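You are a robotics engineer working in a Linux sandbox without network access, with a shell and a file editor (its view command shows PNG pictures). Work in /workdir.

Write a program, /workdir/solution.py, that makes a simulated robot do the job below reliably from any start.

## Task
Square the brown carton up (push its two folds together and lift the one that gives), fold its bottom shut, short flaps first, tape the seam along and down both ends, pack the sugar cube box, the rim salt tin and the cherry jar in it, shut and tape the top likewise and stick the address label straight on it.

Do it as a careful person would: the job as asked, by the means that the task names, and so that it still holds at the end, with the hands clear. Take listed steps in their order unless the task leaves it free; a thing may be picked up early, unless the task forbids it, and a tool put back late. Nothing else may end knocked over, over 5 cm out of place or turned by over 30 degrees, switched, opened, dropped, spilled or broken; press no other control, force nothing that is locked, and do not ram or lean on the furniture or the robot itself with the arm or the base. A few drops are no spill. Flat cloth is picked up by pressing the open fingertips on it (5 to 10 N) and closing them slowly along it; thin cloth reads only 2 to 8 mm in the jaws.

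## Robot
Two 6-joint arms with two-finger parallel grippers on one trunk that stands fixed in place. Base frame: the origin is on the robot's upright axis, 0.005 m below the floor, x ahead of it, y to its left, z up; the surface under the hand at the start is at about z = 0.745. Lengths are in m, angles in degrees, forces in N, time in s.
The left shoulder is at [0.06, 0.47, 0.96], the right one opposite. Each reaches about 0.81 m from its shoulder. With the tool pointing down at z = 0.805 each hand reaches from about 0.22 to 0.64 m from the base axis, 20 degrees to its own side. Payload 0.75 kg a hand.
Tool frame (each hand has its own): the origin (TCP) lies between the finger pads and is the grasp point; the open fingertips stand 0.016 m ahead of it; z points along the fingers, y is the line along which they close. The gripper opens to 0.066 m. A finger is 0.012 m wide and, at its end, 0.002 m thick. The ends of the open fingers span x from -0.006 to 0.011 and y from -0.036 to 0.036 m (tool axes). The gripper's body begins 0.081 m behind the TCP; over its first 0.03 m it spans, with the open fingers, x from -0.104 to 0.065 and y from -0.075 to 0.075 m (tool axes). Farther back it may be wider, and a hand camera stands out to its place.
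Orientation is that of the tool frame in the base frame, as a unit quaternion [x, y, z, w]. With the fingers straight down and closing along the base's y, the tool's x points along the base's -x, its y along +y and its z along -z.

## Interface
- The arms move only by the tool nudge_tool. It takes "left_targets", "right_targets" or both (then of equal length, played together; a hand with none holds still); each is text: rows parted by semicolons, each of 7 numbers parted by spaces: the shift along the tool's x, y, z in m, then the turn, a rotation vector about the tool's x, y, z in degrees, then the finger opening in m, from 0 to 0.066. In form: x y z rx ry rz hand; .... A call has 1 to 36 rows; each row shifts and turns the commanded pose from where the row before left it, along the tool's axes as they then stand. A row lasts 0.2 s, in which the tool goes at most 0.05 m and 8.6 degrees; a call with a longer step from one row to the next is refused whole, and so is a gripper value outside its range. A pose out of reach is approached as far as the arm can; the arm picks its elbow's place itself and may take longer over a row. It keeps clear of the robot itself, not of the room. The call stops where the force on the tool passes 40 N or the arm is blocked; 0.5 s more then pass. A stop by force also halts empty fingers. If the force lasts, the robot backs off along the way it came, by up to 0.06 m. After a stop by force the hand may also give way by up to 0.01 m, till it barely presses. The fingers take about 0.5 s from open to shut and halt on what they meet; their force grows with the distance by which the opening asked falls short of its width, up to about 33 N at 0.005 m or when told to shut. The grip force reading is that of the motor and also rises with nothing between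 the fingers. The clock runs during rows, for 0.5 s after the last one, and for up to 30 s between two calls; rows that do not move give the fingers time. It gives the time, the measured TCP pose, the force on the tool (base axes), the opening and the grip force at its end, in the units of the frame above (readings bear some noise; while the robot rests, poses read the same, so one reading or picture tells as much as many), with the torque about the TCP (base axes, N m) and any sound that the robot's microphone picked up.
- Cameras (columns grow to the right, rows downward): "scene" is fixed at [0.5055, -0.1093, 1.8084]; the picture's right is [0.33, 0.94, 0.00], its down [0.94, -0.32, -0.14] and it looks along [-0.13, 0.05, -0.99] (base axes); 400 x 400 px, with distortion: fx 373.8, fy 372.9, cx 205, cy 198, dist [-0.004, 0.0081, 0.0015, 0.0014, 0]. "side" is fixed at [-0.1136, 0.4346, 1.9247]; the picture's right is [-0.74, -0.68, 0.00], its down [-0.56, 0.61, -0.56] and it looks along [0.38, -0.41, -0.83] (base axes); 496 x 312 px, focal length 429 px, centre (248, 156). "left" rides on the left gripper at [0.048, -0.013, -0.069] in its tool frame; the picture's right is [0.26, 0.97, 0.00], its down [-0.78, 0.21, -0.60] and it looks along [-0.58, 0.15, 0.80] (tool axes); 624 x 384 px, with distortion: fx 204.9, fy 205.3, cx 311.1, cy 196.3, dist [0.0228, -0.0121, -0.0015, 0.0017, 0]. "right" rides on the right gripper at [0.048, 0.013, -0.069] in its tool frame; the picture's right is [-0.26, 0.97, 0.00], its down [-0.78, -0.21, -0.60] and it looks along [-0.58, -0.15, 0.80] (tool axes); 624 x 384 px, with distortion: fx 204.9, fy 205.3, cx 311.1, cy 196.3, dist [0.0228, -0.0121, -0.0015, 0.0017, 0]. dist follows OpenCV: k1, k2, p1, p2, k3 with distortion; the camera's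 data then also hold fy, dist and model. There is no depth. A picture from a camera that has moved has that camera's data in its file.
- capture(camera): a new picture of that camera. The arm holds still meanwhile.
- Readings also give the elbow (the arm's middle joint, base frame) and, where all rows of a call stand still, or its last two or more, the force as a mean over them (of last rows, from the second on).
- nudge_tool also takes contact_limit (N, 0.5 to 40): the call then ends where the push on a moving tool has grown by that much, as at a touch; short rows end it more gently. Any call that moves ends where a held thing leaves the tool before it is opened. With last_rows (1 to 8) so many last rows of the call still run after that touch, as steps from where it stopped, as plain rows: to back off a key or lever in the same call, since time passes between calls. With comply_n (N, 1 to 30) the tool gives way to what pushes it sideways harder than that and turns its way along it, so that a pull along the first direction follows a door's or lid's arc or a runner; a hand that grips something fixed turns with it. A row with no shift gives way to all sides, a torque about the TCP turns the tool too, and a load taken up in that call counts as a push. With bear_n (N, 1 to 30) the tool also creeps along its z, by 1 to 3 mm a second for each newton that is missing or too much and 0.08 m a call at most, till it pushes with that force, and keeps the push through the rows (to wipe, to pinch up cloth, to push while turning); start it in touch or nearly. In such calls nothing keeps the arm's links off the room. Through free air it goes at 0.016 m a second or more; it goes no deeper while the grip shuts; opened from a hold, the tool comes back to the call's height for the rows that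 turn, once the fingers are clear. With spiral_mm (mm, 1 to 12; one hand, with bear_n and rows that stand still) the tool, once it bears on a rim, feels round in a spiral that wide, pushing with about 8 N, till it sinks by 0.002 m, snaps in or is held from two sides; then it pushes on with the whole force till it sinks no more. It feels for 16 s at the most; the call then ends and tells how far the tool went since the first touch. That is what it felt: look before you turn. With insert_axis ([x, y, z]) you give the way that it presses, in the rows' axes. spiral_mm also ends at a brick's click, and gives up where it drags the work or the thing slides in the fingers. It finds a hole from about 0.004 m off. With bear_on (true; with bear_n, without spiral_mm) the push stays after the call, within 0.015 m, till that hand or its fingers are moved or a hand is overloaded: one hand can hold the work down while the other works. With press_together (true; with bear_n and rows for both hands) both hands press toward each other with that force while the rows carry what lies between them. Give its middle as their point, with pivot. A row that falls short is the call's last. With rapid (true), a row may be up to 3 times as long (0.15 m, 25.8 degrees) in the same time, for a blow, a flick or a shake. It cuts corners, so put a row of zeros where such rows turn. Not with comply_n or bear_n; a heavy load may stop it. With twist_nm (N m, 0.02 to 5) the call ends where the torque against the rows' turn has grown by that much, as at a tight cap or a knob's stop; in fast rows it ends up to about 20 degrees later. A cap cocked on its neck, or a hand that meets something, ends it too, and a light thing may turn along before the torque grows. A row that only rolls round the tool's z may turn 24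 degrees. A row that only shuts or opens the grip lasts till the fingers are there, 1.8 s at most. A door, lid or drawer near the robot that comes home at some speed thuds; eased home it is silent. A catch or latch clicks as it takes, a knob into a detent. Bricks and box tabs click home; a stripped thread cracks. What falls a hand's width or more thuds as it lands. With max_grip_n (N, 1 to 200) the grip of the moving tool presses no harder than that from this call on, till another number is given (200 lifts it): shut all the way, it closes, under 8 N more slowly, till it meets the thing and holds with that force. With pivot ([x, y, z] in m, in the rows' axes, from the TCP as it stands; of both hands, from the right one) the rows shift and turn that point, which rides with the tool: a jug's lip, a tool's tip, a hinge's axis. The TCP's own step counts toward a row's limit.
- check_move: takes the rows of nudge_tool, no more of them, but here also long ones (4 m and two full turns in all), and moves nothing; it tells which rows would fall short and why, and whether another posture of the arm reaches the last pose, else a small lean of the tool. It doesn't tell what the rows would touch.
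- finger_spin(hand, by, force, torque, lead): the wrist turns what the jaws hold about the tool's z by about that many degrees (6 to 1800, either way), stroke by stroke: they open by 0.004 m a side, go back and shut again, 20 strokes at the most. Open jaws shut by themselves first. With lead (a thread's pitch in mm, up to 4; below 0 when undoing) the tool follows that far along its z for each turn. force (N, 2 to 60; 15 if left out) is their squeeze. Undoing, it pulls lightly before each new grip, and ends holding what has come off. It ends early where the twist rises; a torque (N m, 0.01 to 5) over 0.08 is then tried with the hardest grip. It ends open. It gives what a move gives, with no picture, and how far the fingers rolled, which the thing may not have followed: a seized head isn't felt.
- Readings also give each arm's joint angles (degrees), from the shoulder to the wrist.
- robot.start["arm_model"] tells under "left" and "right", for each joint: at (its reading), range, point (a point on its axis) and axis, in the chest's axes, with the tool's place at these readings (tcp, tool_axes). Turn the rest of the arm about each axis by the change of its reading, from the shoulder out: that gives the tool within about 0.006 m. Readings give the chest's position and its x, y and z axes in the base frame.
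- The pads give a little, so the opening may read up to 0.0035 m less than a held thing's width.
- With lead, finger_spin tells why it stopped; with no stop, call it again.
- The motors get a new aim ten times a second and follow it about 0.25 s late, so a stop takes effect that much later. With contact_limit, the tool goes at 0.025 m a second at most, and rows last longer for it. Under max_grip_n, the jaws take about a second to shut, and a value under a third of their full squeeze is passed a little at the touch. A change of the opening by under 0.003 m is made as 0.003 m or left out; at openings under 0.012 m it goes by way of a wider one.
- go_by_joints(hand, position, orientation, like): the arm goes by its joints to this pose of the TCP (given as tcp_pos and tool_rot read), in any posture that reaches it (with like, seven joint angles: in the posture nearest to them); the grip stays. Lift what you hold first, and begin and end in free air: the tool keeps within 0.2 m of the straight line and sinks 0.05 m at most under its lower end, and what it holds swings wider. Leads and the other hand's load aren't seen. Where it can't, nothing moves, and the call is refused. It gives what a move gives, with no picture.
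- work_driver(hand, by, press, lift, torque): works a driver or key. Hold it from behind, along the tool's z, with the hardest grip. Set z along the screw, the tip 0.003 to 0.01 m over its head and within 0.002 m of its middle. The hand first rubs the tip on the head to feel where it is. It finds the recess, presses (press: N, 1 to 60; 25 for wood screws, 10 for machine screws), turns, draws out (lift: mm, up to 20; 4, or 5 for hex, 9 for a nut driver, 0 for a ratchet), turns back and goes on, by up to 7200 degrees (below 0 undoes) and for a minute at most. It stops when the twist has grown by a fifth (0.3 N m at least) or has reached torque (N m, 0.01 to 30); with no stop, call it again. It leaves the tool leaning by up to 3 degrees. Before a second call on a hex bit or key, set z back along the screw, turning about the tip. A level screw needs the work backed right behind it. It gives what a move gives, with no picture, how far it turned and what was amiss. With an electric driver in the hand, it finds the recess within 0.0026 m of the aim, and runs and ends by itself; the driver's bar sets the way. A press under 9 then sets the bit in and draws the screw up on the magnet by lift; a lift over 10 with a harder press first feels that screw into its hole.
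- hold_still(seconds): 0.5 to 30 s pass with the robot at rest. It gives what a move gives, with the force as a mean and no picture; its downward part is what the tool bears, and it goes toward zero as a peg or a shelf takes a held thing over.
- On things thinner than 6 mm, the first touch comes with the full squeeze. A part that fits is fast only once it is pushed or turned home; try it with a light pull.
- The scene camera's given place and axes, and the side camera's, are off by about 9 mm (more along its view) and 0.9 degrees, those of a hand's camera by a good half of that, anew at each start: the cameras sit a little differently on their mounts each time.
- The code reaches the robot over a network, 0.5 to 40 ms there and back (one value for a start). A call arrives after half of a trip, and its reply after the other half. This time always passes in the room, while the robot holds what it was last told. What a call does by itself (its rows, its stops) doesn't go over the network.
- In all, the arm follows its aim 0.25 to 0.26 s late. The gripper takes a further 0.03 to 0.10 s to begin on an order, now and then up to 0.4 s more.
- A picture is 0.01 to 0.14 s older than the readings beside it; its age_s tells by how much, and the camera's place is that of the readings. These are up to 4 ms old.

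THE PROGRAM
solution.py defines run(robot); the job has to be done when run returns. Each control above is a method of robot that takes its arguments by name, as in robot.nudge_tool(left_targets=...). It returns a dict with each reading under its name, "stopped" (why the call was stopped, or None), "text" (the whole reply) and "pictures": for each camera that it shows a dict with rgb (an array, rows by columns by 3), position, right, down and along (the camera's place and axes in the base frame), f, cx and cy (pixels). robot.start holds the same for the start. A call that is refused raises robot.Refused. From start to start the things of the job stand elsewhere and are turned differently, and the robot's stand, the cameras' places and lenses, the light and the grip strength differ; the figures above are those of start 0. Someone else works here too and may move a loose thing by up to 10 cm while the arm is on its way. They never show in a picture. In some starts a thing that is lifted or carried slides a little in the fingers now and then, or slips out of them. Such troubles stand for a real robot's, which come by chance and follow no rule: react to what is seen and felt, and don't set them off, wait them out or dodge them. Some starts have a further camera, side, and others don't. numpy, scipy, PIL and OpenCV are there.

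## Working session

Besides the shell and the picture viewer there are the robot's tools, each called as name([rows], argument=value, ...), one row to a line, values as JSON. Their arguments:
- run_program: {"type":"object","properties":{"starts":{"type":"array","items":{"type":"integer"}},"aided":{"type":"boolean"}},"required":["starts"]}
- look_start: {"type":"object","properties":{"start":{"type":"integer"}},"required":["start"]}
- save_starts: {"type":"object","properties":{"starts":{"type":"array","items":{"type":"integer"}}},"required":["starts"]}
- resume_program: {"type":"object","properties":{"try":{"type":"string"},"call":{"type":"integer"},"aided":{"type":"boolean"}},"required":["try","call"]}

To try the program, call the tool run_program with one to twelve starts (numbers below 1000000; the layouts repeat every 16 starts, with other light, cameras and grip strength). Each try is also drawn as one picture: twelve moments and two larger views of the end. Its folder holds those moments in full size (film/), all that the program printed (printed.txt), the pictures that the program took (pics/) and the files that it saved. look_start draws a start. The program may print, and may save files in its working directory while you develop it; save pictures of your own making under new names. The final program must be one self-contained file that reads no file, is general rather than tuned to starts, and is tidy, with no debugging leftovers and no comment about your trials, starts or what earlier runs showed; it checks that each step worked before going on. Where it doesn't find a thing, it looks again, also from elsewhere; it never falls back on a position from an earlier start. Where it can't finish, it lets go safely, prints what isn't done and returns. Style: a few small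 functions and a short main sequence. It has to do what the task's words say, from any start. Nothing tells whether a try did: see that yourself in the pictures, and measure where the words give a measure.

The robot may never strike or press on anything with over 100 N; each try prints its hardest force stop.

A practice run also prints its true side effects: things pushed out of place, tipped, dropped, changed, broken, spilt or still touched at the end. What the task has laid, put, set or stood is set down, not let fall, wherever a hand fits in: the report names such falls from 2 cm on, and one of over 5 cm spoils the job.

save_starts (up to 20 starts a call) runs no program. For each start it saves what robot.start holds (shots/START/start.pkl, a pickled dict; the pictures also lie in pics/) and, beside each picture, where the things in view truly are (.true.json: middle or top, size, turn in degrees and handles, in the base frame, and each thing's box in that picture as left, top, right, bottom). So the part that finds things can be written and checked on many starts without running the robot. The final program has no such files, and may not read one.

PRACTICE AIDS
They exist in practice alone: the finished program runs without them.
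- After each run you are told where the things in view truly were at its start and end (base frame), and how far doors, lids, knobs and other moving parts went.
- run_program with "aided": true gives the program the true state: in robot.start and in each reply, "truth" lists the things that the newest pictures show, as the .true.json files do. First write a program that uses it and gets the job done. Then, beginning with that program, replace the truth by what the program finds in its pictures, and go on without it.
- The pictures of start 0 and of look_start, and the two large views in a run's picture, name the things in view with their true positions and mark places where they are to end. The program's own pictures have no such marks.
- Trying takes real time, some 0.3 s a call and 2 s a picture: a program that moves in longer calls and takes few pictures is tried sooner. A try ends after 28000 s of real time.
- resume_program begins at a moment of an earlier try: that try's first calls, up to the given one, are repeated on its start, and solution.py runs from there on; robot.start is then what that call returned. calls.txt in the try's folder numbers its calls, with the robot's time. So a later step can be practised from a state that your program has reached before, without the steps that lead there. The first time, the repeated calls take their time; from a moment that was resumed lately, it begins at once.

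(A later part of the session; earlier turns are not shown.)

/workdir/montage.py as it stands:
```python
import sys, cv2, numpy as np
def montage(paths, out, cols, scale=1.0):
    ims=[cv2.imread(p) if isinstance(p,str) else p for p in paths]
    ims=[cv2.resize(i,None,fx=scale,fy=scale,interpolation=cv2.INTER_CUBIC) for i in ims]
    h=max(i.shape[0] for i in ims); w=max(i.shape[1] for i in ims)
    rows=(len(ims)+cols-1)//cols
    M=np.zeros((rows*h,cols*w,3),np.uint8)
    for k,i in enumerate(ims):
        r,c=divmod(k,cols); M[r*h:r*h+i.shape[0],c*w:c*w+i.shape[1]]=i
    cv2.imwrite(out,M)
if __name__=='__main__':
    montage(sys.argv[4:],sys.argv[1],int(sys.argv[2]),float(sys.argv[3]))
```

```bash
cd /workdir && cat dev/hooks.py dev/rr.py dev/off.py
```

```text
# ================= DEV HOOKS
import pickle, os, sys, traceback, time, builtins
np.set_printoptions(precision=3, suppress=True, linewidth=220)
REAL='/runs/' in os.getcwd()
def print(*a,**k):
    if REAL:
        with open('log.txt','a') as f: builtins.print(*a,**k,file=f)
    else: builtins.print(*a,**k)
class Spy:
    def __init__(s, robot): s.r=robot; s.start=robot.start; s.Refused=robot.Refused; s.n=0; s.H=[]; s.T={}; s.seen(robot.start); s.t=0
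    def seen(s,o):
        for t in o.get('truth') or []: s.T[t['name']]=dict(t,n=s.n)
    def __getattr__(s,name):
        f=getattr(s.r,name)
        def call(**kw):
            try: o=f(**kw)
            except s.Refused as e: s.refused=getattr(s.__dict__,'refused',0)+1; raise
            s.n+=1; s.seen(o); s.H+=['%d:'%s.n+l[7:11] for l in o['text'].split('\n') if l.startswith('heard')]; s.t=o.get('time_s',s.t)
            ex=[l for l in o['text'].split('\n') if not l.startswith(('left_','right_','chest','time_s','taken','left joints','right joints','stops so','stopped in','heard: rip','heard: snap'))]
            if ex or o['stopped']: print('  #%d'%s.n,name,o['stopped'],' | '.join(ex)[:260])
            return o
        return call
def fmt(o):
    if isinstance(o,Thing): return o.name.split()[-1]+fmt(o.pose)
    if isinstance(o,np.ndarray) and o.shape==(4,4): return '(%.3f %.3f %.0f)'%(o[0,3],o[1,3],yaw_of(o))
    if isinstance(o,(tuple,list)): return '['+' '.join(map(fmt,o))+']'
    return '%.3g'%o if isinstance(o,(float,np.floating)) else getattr(o,'__name__',str(o))
def show(rig,*arms,tag=''):
    for a in arms: print('#%d %s %s at'%(rig.robot.n,tag,a.side[0]),a.pose[:3,3],'err',((a.pose-a.aim)[:3,3]*1e3).round(1),'w %.4f'%a.width)
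_possible=possible
def possible(cell,motion,options,things,least):
    t=time.time(); o=_possible(cell,motion,options,things,least)
    if o: r=Rehearsal(cell,things,-1); motion(r,*o)
    print(' ?%s %.0fs'%(motion.__name__,time.time()-t),*([fmt(o).replace('carton',''),why(cell,motion,o,things) if 'why' in globals() else 'room %.0f'%(r.room*1e3)] if o else ['no']),end=';'); return o
_choose=choose
def choose(cell,motion,options,things,*a):
    t=time.time(); o=_choose(cell,motion,options,things,*a); r=Rehearsal(cell,things,-1); motion(r,*o)
    print(' plan %s %.0fs room %.0f'%(motion.__name__,time.time()-t,r.room*1e3),fmt(o)); return o
def true_frame(T,age=99999,now=0):
    g=lambda n:(lambda t:t if t and now-t['n']<age else None)(T.get('brown carton '+n if n else 'brown carton'))
    th=[g(n)['now'] for n in('left wall','right wall') if g(n)]+[180-g(n)['now'] for n in ['back wall'] if g(n)]; th=np.radians(th[0]) if th else np.pi/2
    w=np.array([np.cos(th),np.sin(th),0]); n=np.array([np.sin(th),-np.cos(th),0])
    M={'front':(-.085*w-.002*Y,-Y,.0555),'back':(.085*w+.002*Y,Y,.0555),'left':(-.12*X-.002*n,-n,.0515),'right':(.12*X+.002*n,n,.0515)}; a=[];b=[]
    for k,(p,o,h) in M.items():
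        t=g('' if k=='front' else k+' wall')
        if t: a.append(p); b.append(t['centre'])
        for e,s in(('bottom',1),('top',-1)):
            t=g('%s %s flap'%(k,e))
            if t: a.append(p+s*h*Z); b.append(t['pivot'])
    if len(a)<3: return None,0,''
    a,b=np.array(a),np.array(b); R_=Rotation.align_vectors(b-b.mean(0),a-a.mean(0))[0].as_matrix(); K=shift(*(b.mean(0)-R_@a.mean(0))); K[:3,:3]=R_
    fl=' | '.join(' '.join('%d'%g('%s %s flap'%(k,e))['now'] if g('%s %s flap'%(k,e)) else '?' for k in('left','right','front','back')) for e in('bottom','top'))
    return K,np.degrees(th),fl
def report(cell,tag,age=4):
    r=cell.robot; K,th,fl=true_frame(r.T,age,r.n); c=cell.carton; txt=''
    if K is not None:
        if isinstance(c,Carton):
            E=inverse(c.pose)@K; d=E[:3,3]-c.stance[:3,3]; txt='err %s yaw %.1f roll %.0f tilt %.1f'%((d*1e3).round(),yaw_of(E),np.degrees(np.arctan2(E[2,1],E[2,2])),np.degrees(E[2,0]))
        else:
            t=r.T['brown carton']; txt='err %s yaw %.1f'%(((apply(inverse(c.pose),t['centre'])-[0,0,.002])*1e3).round(),t['yaw']+90-yaw_of(c.pose))
        txt+=' th %.0f fl %s'%(th,fl)
    print('#%d'%r.n,tag,txt,*r.H); r.H=[]
def fingers(cell,tag,*arms):
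    if not(REAL and isinstance(cell,Cell)): return
    r=cell.robot; r.capture(camera='side' if 'side' in CAMS else 'scene'); K,th,fl=true_frame(r.T,1,r.n)
    if K is None: return print(tag,'unseen')
    E=inverse(cell.carton.pose)@K
    print('#%d'%r.n,tag,'roll %.0f th %.0f'%(np.degrees(np.arctan2(E[2,1],E[2,2])),th),*['%s%s f%.0f'%(a.side[0],(apply(inverse(K)@a.pose,[(0,s*a.width/2,.016) for s in ((-1,1) if a.width>.005 else [0])])*1e3).round().ravel(),np.linalg.norm(a.force)) for a in arms],'lag %.0f'%(1e3*sum(abs((a.aim-a.pose)[:3,3]@K[:3,0]) for a in arms)))
def truth_locate(cell,*shapes,**k):
    if not REAL: cell.carton=shapes[0]; return shapes[0]
    r=cell.robot; r.capture(camera='side' if 'side' in CAMS else 'scene'); K,th,fl=true_frame(r.T,1,r.n); c=min(shapes,key=lambda s:abs(abs(K[2,2])-abs(s.stance[2,2])))
    c.pose=place(*K[:2,3],c.pose[2,3],yaw_of(K)); cell.carton=c; report(cell,'TL',1); return c
def peek(cell,tag='',*arms):
    if REAL and isinstance(cell,Cell):
        cell.robot.capture(camera='side' if 'side' in CAMS else 'scene'); report(cell,'  '+tag+' '+' '.join(a.side[0]+str((((inverse(cell.carton.pose)@a.pose)-(inverse(cell.carton.pose)@a.aim))[:3,3]*1e3).round()) for a in arms),1)
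_play=Rig.play
def play(s,paths,**o):
    def tr():
        if REAL:
            with open('trace.txt','a') as f: builtins.print(s.robot.n,[x.name for x in traceback.extract_stack() if x.name not in('play','tr','move','<module>')][-1][:12],*['%s%s e%s f%s w%.1f'%(a.side[0],(a.pose[:3,3]*1e3).round().astype(int),((a.pose-a.aim)[:3,3]*1e3).round(1),a.force.round().astype(int),a.width*1e3) for a in s.arms if a in paths or np.abs(a.pose-a.aim)[:3,3].max()>.004],file=f)
            with open('joints.pkl','ab') as f: pickle.dump([(s.robot.n,a.side,a.goal,a.reading,a.drift,a.force,a.offset,a.load[0],a.push) for a in paths],f)
    try: _play(s,paths,**o)
    finally: tr()
Rig.play=play
_touch=Cell.touch_table
def touch_table(s,a): z=a.shoulder[2]; _touch(s,a); print('  touch %s %.1f'%(a.side[0],(z-a.shoulder[2])*1e3),end='')
Cell.touch_table=touch_table
CAMS=[]; HITS=[]
_fit=fit_carton
def fit_carton(v,c): o=_fit(v,c); HITS.append(int(o[2])); return o
_locate=Cell.locate
def locate(cell,*shapes,**k):
    HITS.clear(); was=shapes[0].pose
    try: return _locate(cell,*shapes,**k)
    finally: save(cell,'loc%d'%cell.robot.n,0); report(cell,'LOC %s moved %s skew %.0f hits %s'%(fmt(cell.carton.pose),fmt(inverse(was)@cell.carton.pose),getattr(cell.carton,'skew',0),HITS))
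Cell.locate=locate
_shows=Cell.shows
def shows(s,m): o=_shows(s,m); print('  shows %.2f'%search.score); return o
Cell.shows=shows
_search=search
def search(*a): o=_search(*a); search.score=o[1]; return o
_spot=Thing.spot
TRUE={'flat carton':('brown carton',90),'label feeder':('address label',90),'tape gun':('red tape gun',0),'leaflet':('leaflet',90)}
def spot(s,views,near,reach,*a):
    ok=_spot(s,views,near,reach,*a); n,dy=TRUE.get(s.name,(s.name,0)); t=SPY[0].T.get(n) if SPY else None
    print('  spot',s.name.split()[-1],'%.2f'%search.score,fmt(s.pose) if ok else 'NO',*([((s.pose[:2,3]-t['centre'][:2])*1e3).round(),'%.0f'%wrap(yaw_of(s.pose)-t['yaw']-dy) if len(s.yaws)>1 else ''] if t and ok else []),end=';' if reach>.21 else '\n'); return ok
Thing.spot=spot; SPY=[]
_look=Camera.look
def look(s,robot):
    rgb=robot.capture(camera=s.name)['pictures'][s.name]['rgb']; v=View(s,rgb)
    if REAL:
        with open('views.pkl','ab') as f: pickle.dump((robot.n,s.name,v.reading,v.pose,cv2.imencode('.png',rgb)[1]),f)
    return v
Camera.look=look
class _P(pickle.Pickler):
    def persistent_id(s,o): return o.__name__ if isinstance(o,type) and o in (Cell,Arm,Camera,Thing,Carton) else 'robot' if isinstance(o,(Spy,View)) else None
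class _U(pickle.Unpickler):
    def persistent_load(s,n): return globals().get(n)
def save(cell,name,say=1):
    if REAL: _P(open(name+'.pkl','wb')).dump((cell.robot.n,list(CAMS),cell))
    if REAL and say: print('SAVED',name,'@',cell.robot.n,'t %.0f real %.0f'%(cell.robot.t,time.time()-T0))
def load(path,robot=None):
    n,cams,cell=_U(open('/workdir/runs/'+path+'.pkl','rb')).load(); CAMS[:]=cams; cell.robot=robot
    if robot: robot.n=n
    c=cell.carton; cell.views=[]; cell.daring=0
    if isinstance(c,Carton): cell.carton=Carton(c.pose,c.roll,*c.ends); cell.carton.skew=c.skew
    k=int(path.split('start')[1].split('/')[0]); TB=pickle.load(open('/workdir/dev/tables.pkl','rb'))
    if int(path[:3])<116: cell.table=TB.get(k,TB[k%16])
    fresh={t.name:t for t in known_things().values()}
    for t in cell.besides():
        if t.name in fresh: t.marks,t.boxes,t.yaws,t.round=fresh[t.name].marks,fresh[t.name].boxes,fresh[t.name].yaws,fresh[t.name].round
    return cell
T0=time.time()
def steps(robot,path,*todo):
    cell=begin(robot,path)
    try:
        for f in todo: f(cell); save(cell,'%s%d'%(f.__name__.strip('<>'),cell.robot.n))
    except Failed as e: print('FAILED',e,[f.name for f in traceback.extract_tb(e.__traceback__)][1:]); peek(cell); save(cell,'fail')
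def begin(robot,path=None):
    spy=Spy(robot); SPY[:]=[spy]
    if path: return load(path,spy)
    CAMS[:]=list(robot.start['pictures']); return Cell(spy)
def probe(cell,tag,a):
    if not REAL: return False
    I=inverse(cell.carton.pose); e=I[:3,:3]@(a.pose-a.aim)[:3,3]
    peek(cell,'%s F%s rot%s'%(tag,(I[:3,:3]@a.force).round(),np.degrees(rotvec(I@a.pose@inverse(I@a.aim))).round()),a); return np.linalg.norm(e)>.012
def gun_true(cell,tag=''):
    if not(REAL and isinstance(cell,Cell)): return
    r=cell.robot
    for cam in ['side']*('side' in CAMS)+['scene','right']:
        r.capture(camera=cam); t=r.T.get('red tape gun')
        if t and t['n']==r.n: break
    else: return print('gun unseen')
    I=GUN_GRASP@inverse(cell.right.pose); a=apply(I,t['centre']); d=a-apply(I,t['handles'][0])
    S=GUN_GRASP@cell.right.held; print('#%d gun'%r.n,tag,'believed',(apply(S,(0,0,.029))*1e3).round(),'%.1f'%np.degrees(np.arcsin(S[2,0])),'true',(a*1e3).round(),'in %.1f out %.1f w %.1f'%(np.degrees(np.arctan2(d[1],np.hypot(d[0],d[2])))-11.2,np.degrees(np.arctan2(d[2],d[0])),cell.right.width*1e3))
def good_true(cell,tag,good,pose):
    if not(REAL and isinstance(cell,Cell)): return
    r=cell.robot
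    for cam in ['side']*('side' in CAMS)+['right','left','scene']:
        r.capture(camera=cam); t=r.T.get(good.name)
        if t and t['n']==r.n: return print('#%d'%r.n,tag,good.name[-3:],((apply(inverse(pose),t['centre'])-good.boxes[0].mean(0))*1e3).round(),'yaw %.0f'%wrap(t['yaw']-yaw_of(pose)),'w',*['%.1f'%(a.width*1e3) for a in cell.arms],*r.H)
        if not r.T: return
    print(tag,'unseen')
_move=Rig.move
def move(s,routes,*a,**k):
    _move(s,routes,*a,**k)
    if REAL and isinstance(s,Cell):
        fr=sys._getframe(1); n=fr.f_code.co_name
        if n in('reach','open_flat','bend_past_square','press_front_flap','run_tape') or n=='crease_short_flaps' and routes is fr.f_locals['folding']: peek(s,n[:6],*routes)
        if n=='carry' and len(routes[s.left])>1: fingers(s,'carried',*s.arms)
Rig.move=move
_feel=Cell.feel
def feel(s,steps,*a):
    o=_feel(s,steps,*a)
    if sys._getframe(1).f_code.co_name=='carry': fingers(s,'felt',*s.arms)
    return o
Cell.feel=feel
def _after(name,g):
    f=globals()[name]
    def h(*a): o=f(*a); g(*a); return o
    h.__name__=name; globals()[name]=h
_after('check_gun',gun_true); _after('move_good',lambda r,g,e,*_:good_true(r,'left',g,e)); _after('drag_good',lambda r,g,e,*_:good_true(r,'dragged',g,e))
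def _logged(f):
    def g(cell):
        try: f(cell)
        except Failed as e:
            print('\nFAILED',e,[x.name for x in traceback.extract_tb(e.__traceback__)][1:]); peek(cell); save(cell,'fail%d'%cell.robot.n); raise
        save(cell,'%s%d'%(f.__name__,cell.robot.n))
    return g
_names={f.__name__ for _,*fs in JOB for f in fs}|{'survey'}
for _n in _names: globals()[_n]=_logged(globals()[_n])
JOB=[(w,*[globals()[f.__name__] for f in fs]) for w,*fs in JOB]
_run=run
def run(robot):
    spy=Spy(robot); SPY[:]=[spy]; CAMS[:]=list(robot.start['pictures']); _run(spy)
import os; os.environ["OMP_NUM_THREADS"]="1"; os.environ["OPENBLAS_NUM_THREADS"]="1"
import sys,pickle,glob
for f in sorted(glob.glob('/workdir/src/*.py'))+['/workdir/dev/hooks.py']: exec(compile(open(f).read(),f,'exec'))
sys.path.insert(0,'/workdir')
from montage import montage
class _R:
    Refused=KeyError; n=0; T={}; H=[]
    def __init__(s,k=4): s.start=pickle.load(open('/workdir/shots/%d/start.pkl'%k,'rb'))
WORLD=pickle.load(open('/workdir/dev/world.pkl','rb'))
class Dry(Cell):
    def play(s,paths,**o):
        worst=1
        for i in range(max(map(len,paths.values()))):
            B=[]
            for a in s.arms:
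                q=paths[a][min(i,len(paths[a])-1)] if a in paths else a.q; P=a.chain(q)[1]
                B.append(np.r_[a.balls(q),np.c_[np.linspace(P[3],P[2],8)[5:],[.035]*3],np.c_[np.linspace(P[0],P[2],6),[.035]*6]])
            worst=min(worst,(np.linalg.norm(B[0][:,None,:3]-B[1][:,:3],axis=2)-B[0][:,3:]-B[1][:,3]).min())
        if worst<.012: print('!ARMS %s %.0f'%([(x.name,x.lineno) for x in traceback.extract_stack() if x.name not in('play','move','<module>','rise','swing','enter','bear','jaws')][-1],worst*1e3),end='; ')
        for a,p in paths.items(): Dry.land(s,a,p[-1])
    def trace(s,routes,step,degrees):
        P=super().trace(routes,step,degrees)
        for a,p in P.items():
            q=np.degrees([a.q]+p); m=np.abs(q[:,4]).min()
            if m<3.5 and np.ptp(q[:,3])+50*(q[0,4]*q[-1,4]<0)>40: print('!SING %s %s q4 %d/%d/%d q3 %d/%d'%([(x.name,x.lineno) for x in traceback.extract_stack() if x.name not in('trace','move','<module>','bear','feel')][-1],a.side[0],q[0,4],m,q[-1,4],q[0,3],q[-1,3]),end='; ')
        return P
    def look(s,*a): return []
    def shows(s,m): return 'not cell.shows' not in traceback.extract_stack()[-2].line
    def land(s,a,q): a.goal=a.reading=q-a.offset
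    def jump(s,a,q): s.land(a,q); return True
    def wait(s): pass
    def confirm(s,*a): pass
    def find(s,t,v,near,r,arms): s.watch(arms,near,.36)
    def holds(s,*a): pass
    feel=Rehearsal.feel; touch_table=Rehearsal.touch_table
    def locate(s,*shapes,arms=None):
        s.watch(arms or s.arms,apply(shapes[0].pose,.06*Z),0.37); s.carton=shapes[0]
        if s.rng: s.carton.pose=s.carton.pose@place(*s.rng.normal(0,.003,2),0,s.rng.normal(0,1.5))
        return s.carton
    rng=None
def dry(k):
    seed,k=divmod(k,100); c=Dry(_R(k%16)); c.rng=seed and np.random.default_rng(seed*100+k); J=(lambda:place(*c.rng.normal(0,.004,2),0,0)) if seed else lambda:np.eye(4); G=J(); flat=c.carton; flat.pose=G@WORLD[k]['flat']
    for n,t in c.things.items(): t.pose=G@WORLD[k][n]
    c.table=pickle.load(open('/workdir/dev/tables.pkl','rb'))[k]; c.gun_home=c.things['gun'].pose
    return c
def views_of(run,cell,ns=None):
    f=open('/workdir/runs/%s/views.pkl'%run,'rb'); out=[]; cams={c.name:c for c in cell.cameras.values()}
    while True:
        try: n,name,reading,pose,png=pickle.load(f)
        except EOFError: return out
        if ns is None or n in ns:
            rgb=cv2.imdecode(png,1); v=View(cams[name],rgb); v.rgb,v.reading,v.n=rgb,reading,n; v.pose=pose; out.append(v)
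def rectify(v,T,xr,yr,res=.001):
    xs=np.arange(*xr,res); ys=np.arange(*yr,res)[::-1]; G=np.stack(np.meshgrid(xs,ys),-1); uv=v.project(apply(T,np.dstack([G,0*G[...,0]]))).astype(np.float32)
    im=cv2.remap(v.rgb[...,::-1].copy(),uv[...,0],uv[...,1],cv2.INTER_CUBIC)
    for x in np.arange(np.ceil(xr[0]/.02),xr[1]/.02):
        for y in np.arange(np.ceil(yr[0]/.02),yr[1]/.02): cv2.drawMarker(im,(int(round((x*.02-xr[0])/res)),int(round((ys[0]-y*.02)/res))),(255,0,0),cv2.MARKER_CROSS,11 if x==y==0 else 3)
    return im
def cropat(v,p,r,size=120,pts=None):
    u=v.project(np.array([p]))[0]; k=r*v.camera.focal[0]/np.linalg.norm(p-v.pose[:3,3])*(1+.5*np.sum(((u-v.camera.centre)/v.camera.focal)**2)); s=size/2/k
    M=np.array([[s,0,size/2-s*u[0]],[0,s,size/2-s*u[1]]]); im=cv2.warpAffine(v.rgb[...,::-1].copy(),M,(size,size),flags=cv2.INTER_CUBIC)
    if pts is not None:
        for q in v.project(pts): cv2.circle(im,tuple((M@np.r_[q,1]).round().clip(-999,999).astype(int)),1,(255,0,0),-1)
    return im
class Top:
    def __init__(s,k=240,txt=''):
        s.k=k; s.im=np.full((int(k*.95),int(k*1.3),3),255,np.uint8); s.poly(np.array([[0,-.65,0],[.18,-.65,0],[.18,.65,0],[0,.65,0]]),(150,150,150))
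        for x in np.arange(0,1,.1):
            for y in np.arange(-.8,.5,.1): cv2.circle(s.im,tuple(s.px(np.array([[x,y]]))[0]),int(abs(y)<.01),(120,120,120),-1)
        for y in (-.47,.47): cv2.circle(s.im,tuple(s.px(np.array([[.06,y]]))[0]),4,(0,0,0),-1)
        cv2.putText(s.im,txt,(2,12),0,.45,(0,0,0)); cv2.rectangle(s.im,(0,0),s.im.shape[1::-1],(0,0,0))
    def px(s,p): return np.c_[(.48-p[:,1])*s.k,(.95-p[:,0])*s.k].round().astype(np.int32)
    def poly(s,p,c): cv2.polylines(s.im,[cv2.convexHull(s.px(p))],True,c,1,cv2.LINE_AA)
    def things(s,th):
        for k,t in th.items():
            for b in t.boxes if t.pose is not None else []: s.poly(apply(t.pose,grid(*b.T)),dict(flat=(30,90,160),sugar=(200,0,200),tin=(0,150,0),jar=(0,170,220),gun=(0,0,220)).get(k,(60,60,60)))
        return s
def why(cell,motion,option,things):
    names=['base']+[t.name.split()[-1] for t in things for b in t.boxes]; worst={}
    class W(Rehearsal):
        def leave(s,room): s.k=getattr(s,'k','joint'); worst[s.k]=min(worst.get(s.k,1),room); s.k='joint'
        def avoid(s,*a): s.k='avoid'; super().avoid(*a)
        def stand(s,p): s.k='table'; super().stand(p)
        def also(s,m,*a): s.k=m.__name__; super().also(m,*a)
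        def fill(s,points,radii=0.):
            out=np.abs(points@s.frames[:,:3,:3].transpose(0,2,1)+s.frames[:,None,:3,3])-s.halves; d=np.linalg.norm(np.maximum(out,0),axis=2)+np.minimum(out.max(2),0)-radii
            for n,row in zip(names,d): j=row.argmin(); s.k=n+('/r%d'%(radii[j]*1e3) if np.ndim(radii) else '/box'); s.leave(row[j])
    try: motion(W(cell,things,-1),*option)
    except Failed as e: worst[str(e)]=-1
    return ' '.join('%s=%d'%(k,v*1e3) for k,v in sorted(worst.items(),key=lambda kv:kv[1]) if v<.011)
def choose(cell,motion,options,things,*a):
    t=time.time(); options,o2=itertools.tee(options)
    try: o=_choose(cell,motion,options,things,*a)
    except Failed: o=next(o2); print('NO',motion.__name__,fmt(o),why(cell,motion,o,things)); raise
    print('%s %.0fs'%(motion.__name__,time.time()-t),fmt(o).replace('carton',''),why(cell,motion,o,things),end='; '); return o

def survey_of(run):
    k=int(run.split('start')[1]); c=Cell(_R(k))
    if run[:3]=='056':
        ds,T=pickle.load(open('/workdir/runs/%s/views.pkl'%run,'rb')); cams={a and a.side:k for a,k in c.cameras.items()}; vs=[]
        for d in ds: v=View(cams[d['arm']],d['rgb']); v.rgb=d['rgb']; v.reading=d.get('reading'); v.settle(); vs.append(v)
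        return c,vs
    vs=views_of(run,c,range(38)); [v.settle() for v in vs]; return c,vs
def dryload(path):
    c=load(path,_R()); c.__class__=Dry; c.look=lambda *a:[]; return c
def upto(k,n,quiet=True):
    import io
    c=dry(k); fs=[f for _,*g in JOB for f in g]
    with contextlib.redirect_stdout(io.StringIO()):
        for f in fs[:n]: f(c)
    return c
```

```bash
cd /workdir && cat src/28_cell.py src/30_plan.py src/90_main.py
```

```text
class Cell(Rig):
    """The robot with its cameras and what it knows of its table."""

    def __init__(self, robot):
        super().__init__(robot)
        self.cameras = {arm: Camera(arm.side if arm else "scene", robot.start, arm) for arm in (*self.arms, None)}
        self.things = known_things()
        self.carton = self.things.pop("flat")
        self.table = self.gun_home = self.views = None
        self.daring = 0.0

    def besides(self, *things):
        return [thing for thing in (self.carton, *self.things.values()) if thing not in things]

    def leave(self, room):
        """Tells a rehearsal of a margin."""

    def fill(self, points, radii=0.0):
        """Tells a rehearsal that something will pass through these points."""

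    def avoid(self, arm, thing):
        """Tells a rehearsal that a hand should now be clear of a thing which it touches at other times."""

    def stand(self, points):
        """Tells a rehearsal that these points need the table under them."""

    def holds(self, arm, low, high, name):
        require(low < arm.width < high, "the hand does not hold the " + name)

    def put_back(self, arm):
        """Sets a hand's load down where it was taken."""
        path = arm.climb(arm.taken, arm.fk(arm.taken)[2, 3] + 0.105)
        if apart(arm.aim, arm.fk(arm.taken))[0] > 0.12:
            self.descend({arm: path[-1]})
        self.swing({arm: arm.taken}, 0.6)
        arm.load = NO_LOAD
        self.jaws(arm, min(arm.width + 0.024, OPEN))
        self.play({arm: path})

    def let_go(self, *arms):
        """Frees hands after a step that went wrong, as far as they can move."""
        for arm in arms:
            arm.push = np.zeros(3)
            with contextlib.suppress(Failed):
                if arm.load is not NO_LOAD and not arm.lost_load:
                    self.put_back(arm)
                arm.load = NO_LOAD
                self.jaws(arm, max(arm.grip, 0.02))
                self.move({arm: [shift(z=0.01) @ arm.aim @ shift(z=-0.03)]})
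            with contextlib.suppress(Failed):
                self.park(arm)

    def feel(self, steps, count, give, free=np.inf):
        """Moves hands on by small steps until they lag by `give` more than in free air. Gives their lag in free air."""
        def lag():
            return sum((arm.aim - arm.pose)[:3, 3] @ unit(step) for arm, step in steps.items())

        for _ in range(count):
            if lag() > free + give:
                return free
            self.move({arm: [shift(*step) @ arm.aim] for arm, step in steps.items()})
            free = min(free, lag())
        raise Failed("the fingers met nothing")

    def touch_table(self, arm):
        """Corrects an arm's height by touching the table."""
        lever = np.linalg.norm((arm.aim[:3, 3] - arm.shoulder)[:2])
        self.feel({arm: -0.004 * lever * Z}, 20, 0.001 + 0.015 * lever ** 2)
        corners = apply(arm.pose, grid((-0.006, 0.006), (-arm.grip / 2, arm.grip / 2), [0.016]))
        error = corners[:, 2].min() - self.carton.pose[2, 3]
        require(error < 0.006, "the fingers do not get down to the table")
        arm.shoulder, arm.sent, arm.goal = arm.shoulder - error * Z, shift(z=-error) @ arm.sent, arm.reading

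    def look(self, *arms):
        self.wait()
        return [self.cameras[arm].look(self.robot) for arm in arms]

    def watch(self, arms, point, distance, swerve=0):
        """Turns empty hands toward a point from some distance."""
        self.rise(*arms)
        for arm in arms:
            arm.grip = OPEN
        self.enter({arm: [viewpoint(arm, point, distance, swerve)] for arm in arms})

    def find(self, thing, views, near, reach, arms):
        """Finds a thing in several views, and looks again from elsewhere while they do not show it."""
        swerves = [-25, 25, 0]
        while not (len(views) > 1 and thing.spot(views, near, reach)):
            require(swerves, "the %s is not to be seen" % thing.name)
            self.watch(arms, near, 0.36, swerves.pop())
            views += self.look(*arms, None)

    def confirm(self, arm, thing):
        """Takes a last look at a thing under the hand. Fails, after finding it anew, if it has been moved."""
        before, views = thing.pose, self.look(arm)
        seen = thing.spot(views, before[:3, 3], 0.06, yaw_of(before))
        if not seen or np.any(np.greater(apart(before, thing.pose), (0.018, 12))):
            self.find(thing, views, before[:3, 3], 0.2, [arm])
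            raise Failed("the %s has been moved" % thing.name)

    def locate(self, *shapes, arms=None):
        """Finds the carton near where it should be, in the one of these shapes that fits best."""
        arms, views = arms or self.arms, []
        for swerve in (0, 25, -25):
            self.watch(arms, apply(shapes[0].pose, 0.06 * Z), 0.37, swerve)
            views += self.look(*arms, None)
            fits = [fit_carton(views, shape) for shape in shapes]
            best = np.argmax([hits for *_, hits in fits])
            if fits[best][2] > 25 * len(views):
                self.carton, self.views = shapes[best], views
                self.carton.pose, self.carton.skew, _ = fits[best]
                return self.carton
        raise Failed("the carton is not to be seen")

    def shows(self, marks):
        """Whether the carton had these marks on it when it was last located."""
        (x, y, z), steps = self.carton.frame[:3, 3], span(0.008, 0.004)
        return search(self.views, marks, z, x + steps, y + steps, [yaw_of(self.carton.pose)])[1] > 0.4


def viewpoint(arm, point, distance, swerve):
    """A pose within easy reach in which the hand points at a point."""
    bearing = np.degrees(np.arctan2(*(point - arm.shoulder)[1::-1])) + swerve
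    for dip in (62, 52, 72, 44, 82, 36, 92):
        pose = tool(point, bearing, dip) @ shift(0.12 * distance, 0, -distance)
        if any(arm.leeway([q]) > 0.01 and (arm.chain(q)[1][3] - arm.shoulder) @ heading(bearing) > 0.1 for q in arm.postures(pose)):
            break
    return pose


def fit_carton(views, carton):
    """The carton's pose and skew in degrees as the views show it, and how many points of its outline agree."""
    poses = around(carton.pose, span(0.12, 0.015), span(0.12, 0.015), span(28, 7))
    corners, scores = np.array([apply(pose, carton.corners) for pose in poses]), np.zeros(len(poses))
    for view in views:
        mixes, _, normals = outline(view, corners[0])
        pixels = view.project(mixes @ corners)
        for gap in (0.008, 0.02):
            step = normals * gap * view.camera.focal / np.linalg.norm(mixes @ corners[0] - view.pose[:3, 3], axis=1)[:, None]
            inner, outer = (sample(view.figure, pixels + side * step) for side in (-1, 1))
            scores += np.nansum(inner - outer, 1) + np.nansum(np.minimum(inner - 0.7, 0), 1)
    rough = poses[np.argmax(scores)]

    def body(numbers):
        x, y, yaw, skew = numbers
        return apply(rough @ place(x, y, 0, yaw), carton.corners + np.radians(skew) * carton.shear)

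    (x, y, yaw, skew), hits = fit_edges(views, body, np.array([0.02, 0.02, 8, 5]), (14, 8, 5, 4))
    return rough @ place(x, y, 0, yaw), skew, hits


def find_table(views, things):
    """An outline around the things that keeps well inside the table, which is paler than card and than the floor."""
    middles = np.array([thing.pose[:3, 3] for thing in things])
    xs, ys = (np.arange(row.min() - reach, row.max() + reach, 0.01) for row, reach in zip(middles.T, (0.25, 0.14)))
    spots = grid(xs, ys, middles[:1, 2]).reshape(len(xs), len(ys), 3)
    tones = np.array([sample(view.tone, view.project(spots)) - view.camera.card for view in views])
    brown, pale = tones @ WARM > -0.2, (tones @ WARM < -0.2) & (tones @ BRIGHT > 0)
    inside = cv2.erode((pale.sum(0) > 2 * brown.sum(0) + 1).astype(np.uint8), np.ones((5, 5))) > 0
    return cv2.convexHull(np.r_[spots[inside], middles][:, :2].astype(np.float32))


def survey(cell):
    """Looks over the whole table, calibrates the robot and finds everything."""
    for arm in cell.arms:
        cell.resync(arm)
    cell.rise(*cell.arms)
    views = []
    for i, pair in enumerate(SURVEY):
        cell.swing({arm: arm.postures(tool(view[:3], *view[3:]))[0] for arm, view in zip(cell.arms, pair)})
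        views += cell.look(*cell.arms, *[None] * (i % 6 == 1))
    flat = cell.carton
    cell.find(flat, views, np.array([0.38, -0.16, 0.74]), 0.24, cell.arms)
    flat.pose = calibrate(views, flat.pose)
    for name, thing in cell.things.items():
        x, y = {"gun": (0.45, -0.58), "leaflet": (0.7, -0.25)}.get(name, (0.45, 0.18))
        cell.find(thing, views, np.array([x, y, flat.pose[2, 3]]), 0.32, [cell.left if y > 0 else cell.right])
    cell.table, cell.gun_home = find_table(views, cell.besides()), cell.things["gun"].pose


# ---------------------------------------------------------------- planning

AMPLE = 0.015
ROBOT_BASE = [(-0.3, -0.8, 0.78), (0.186, 0.8, 0.846)]


class Rehearsal(Rig):
    """Goes through motions in thought and keeps the least room that they leave. Fails where that gets too small."""

    def __init__(self, cell, things, least):
        self.arms = self.left, self.right = [copy.copy(arm) for arm in cell.arms]
        self.cell, self.things, self.least, self.room = cell, things, least, AMPLE
        solids = [(np.eye(4), np.array(ROBOT_BASE))] + [(thing.pose, box) for thing in things for box in thing.boxes]
        self.frames = np.array([inverse(pose @ shift(*box.mean(0))) for pose, box in solids])
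        self.halves = np.array([np.diff(box, axis=0) / 2 for _, box in solids])

    def leave(self, room):
        self.room = min(self.room, room + self.cell.daring)
        require(self.room > self.least, "there is no room")

    def also(self, motion, options, things=None):
        """Counts the room that a separate motion has at best."""
        self.leave(rehearse(self.cell, motion, options, self.things if things is None else things, self.least)[1])

    def fill(self, points, radii=0.0):
        out = np.abs(points @ self.frames[:, :3, :3].transpose(0, 2, 1) + self.frames[:, None, :3, 3]) - self.halves
        self.leave(np.min(np.linalg.norm(np.maximum(out, 0), axis=2) + np.minimum(out.max(2), 0) - radii))

    def avoid(self, arm, thing):
        other, balls = Rehearsal(self.cell, [thing], self.least), arm.balls(arm.q)
        other.fill(balls[:, :3], balls[:, 3])
        self.leave(other.room)

    def stand(self, points):
        self.leave(min(cv2.pointPolygonTest(self.cell.table, (x, y), True) for x, y, _ in points) - 0.005)

    def look(self, *arms):
        return []

    def confirm(self, arm, thing):
        pass

    def holds(self, arm, low, high, name):
        pass

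    def feel(self, steps, count, give, free=None):
        self.move({arm: [shift(*count / 3 * step) @ arm.aim] for arm, step in steps.items()})

    def touch_table(self, arm):
        self.stand([arm.aim[:3, 3]])
        self.move({arm: [shift(z=-0.012) @ arm.aim]})

    def trace(self, routes, step, degrees):
        paths = super().trace(routes, 0.03, 12)
        self.leave(min(arm.leeway([arm.q, *path]) for arm, path in paths.items()))
        return paths

    def play(self, paths, **options):
        for arm, path in paths.items():
            balls = np.vstack([arm.balls(q) for q in path])
            self.fill(balls[:, :3], balls[:, 3])
            self.jump(arm, path[-1])
        left, right = (arm.balls(arm.q) for arm in self.arms)
        self.leave(0.005 + np.min(np.linalg.norm(left[:, None, :3] - right[:, :3], axis=2) - left[:, 3:] - right[:, 3]))

    def jump(self, arm, q):
        arm.goal = arm.reading = q - arm.offset
        return True

    def swing(self, goals, degrees=None):
        super().swing(goals, 15)


def rehearse(cell, motion, options, things, least=-0.004):
    """The best of the first options for a motion among some things, and the room it leaves. The less room, the more are tried."""
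    best = None
    for i, option in enumerate(options):
        rehearsal = Rehearsal(cell, things, least)
        with contextlib.suppress(Failed):
            motion(rehearsal, *option)
            best, least = (option, rehearsal.room), rehearsal.room + 0.001
        if best and least >= 0.8 * AMPLE * 0.99 ** i:
            break
    if not best:
        raise Cramped("there is no room to " + motion.__name__.replace("_", " "))
    return best


def possible(cell, motion, options, things, least):
    try:
        return rehearse(cell, motion, options, things, least)[0]
    except Failed:
        return None


def choose(cell, motion, options, things, least=-0.004):
    return rehearse(cell, motion, options, things, least)[0]


def perform(cell, motion, options, things, least=-0.004):
    option = choose(cell, motion, options, things, least)
    motion(cell, *option)
    return option


# ---------------------------------------------------------------- the job

JOB = [("square the carton up", square_up),
       ("fold its bottom shut", stand_on_end, crease, place_for_taping, shut),
       ("tape the bottom", tape),
       ("pack the goods", turn_upright, pack_one, pack_one, pack_one),
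       ("fold the top shut", crease, place_for_taping, shut),
       ("tape the top", tape),
       ("stick the label on", label),
       ("put the tape gun back", return_gun)]


def attempt(cell, step):
    """Tries a step up to five times, letting go and looking again in between. Where room was short, it makes do with less."""
    cell.daring = 0.0
    for _ in range(4):
        try:
            return step(cell)
        except Failed as trouble:
            cell.daring += 0.002 * isinstance(trouble, Cramped)
        arms = [cell.right] if step is tape else cell.arms[::-1]
        cell.let_go(*arms)
        require(all(arm.load is NO_LOAD for arm in arms), "a hand cannot set its load down")
        cell.locate(cell.carton, arms=arms)
    step(cell)


def run(robot):
    cell, remaining = Cell(robot), list(JOB)
    try:
        survey(cell)
        while remaining:
            for step in remaining[0][1:]:
                attempt(cell, step)
            remaining.pop(0)
    except (Failed, robot.Refused) as trouble:
        print("Stopped because %s. Not done: %s." % (trouble, ", ".join(words for words, *_ in remaining)))
    cell.let_go(cell.right, cell.left)
```

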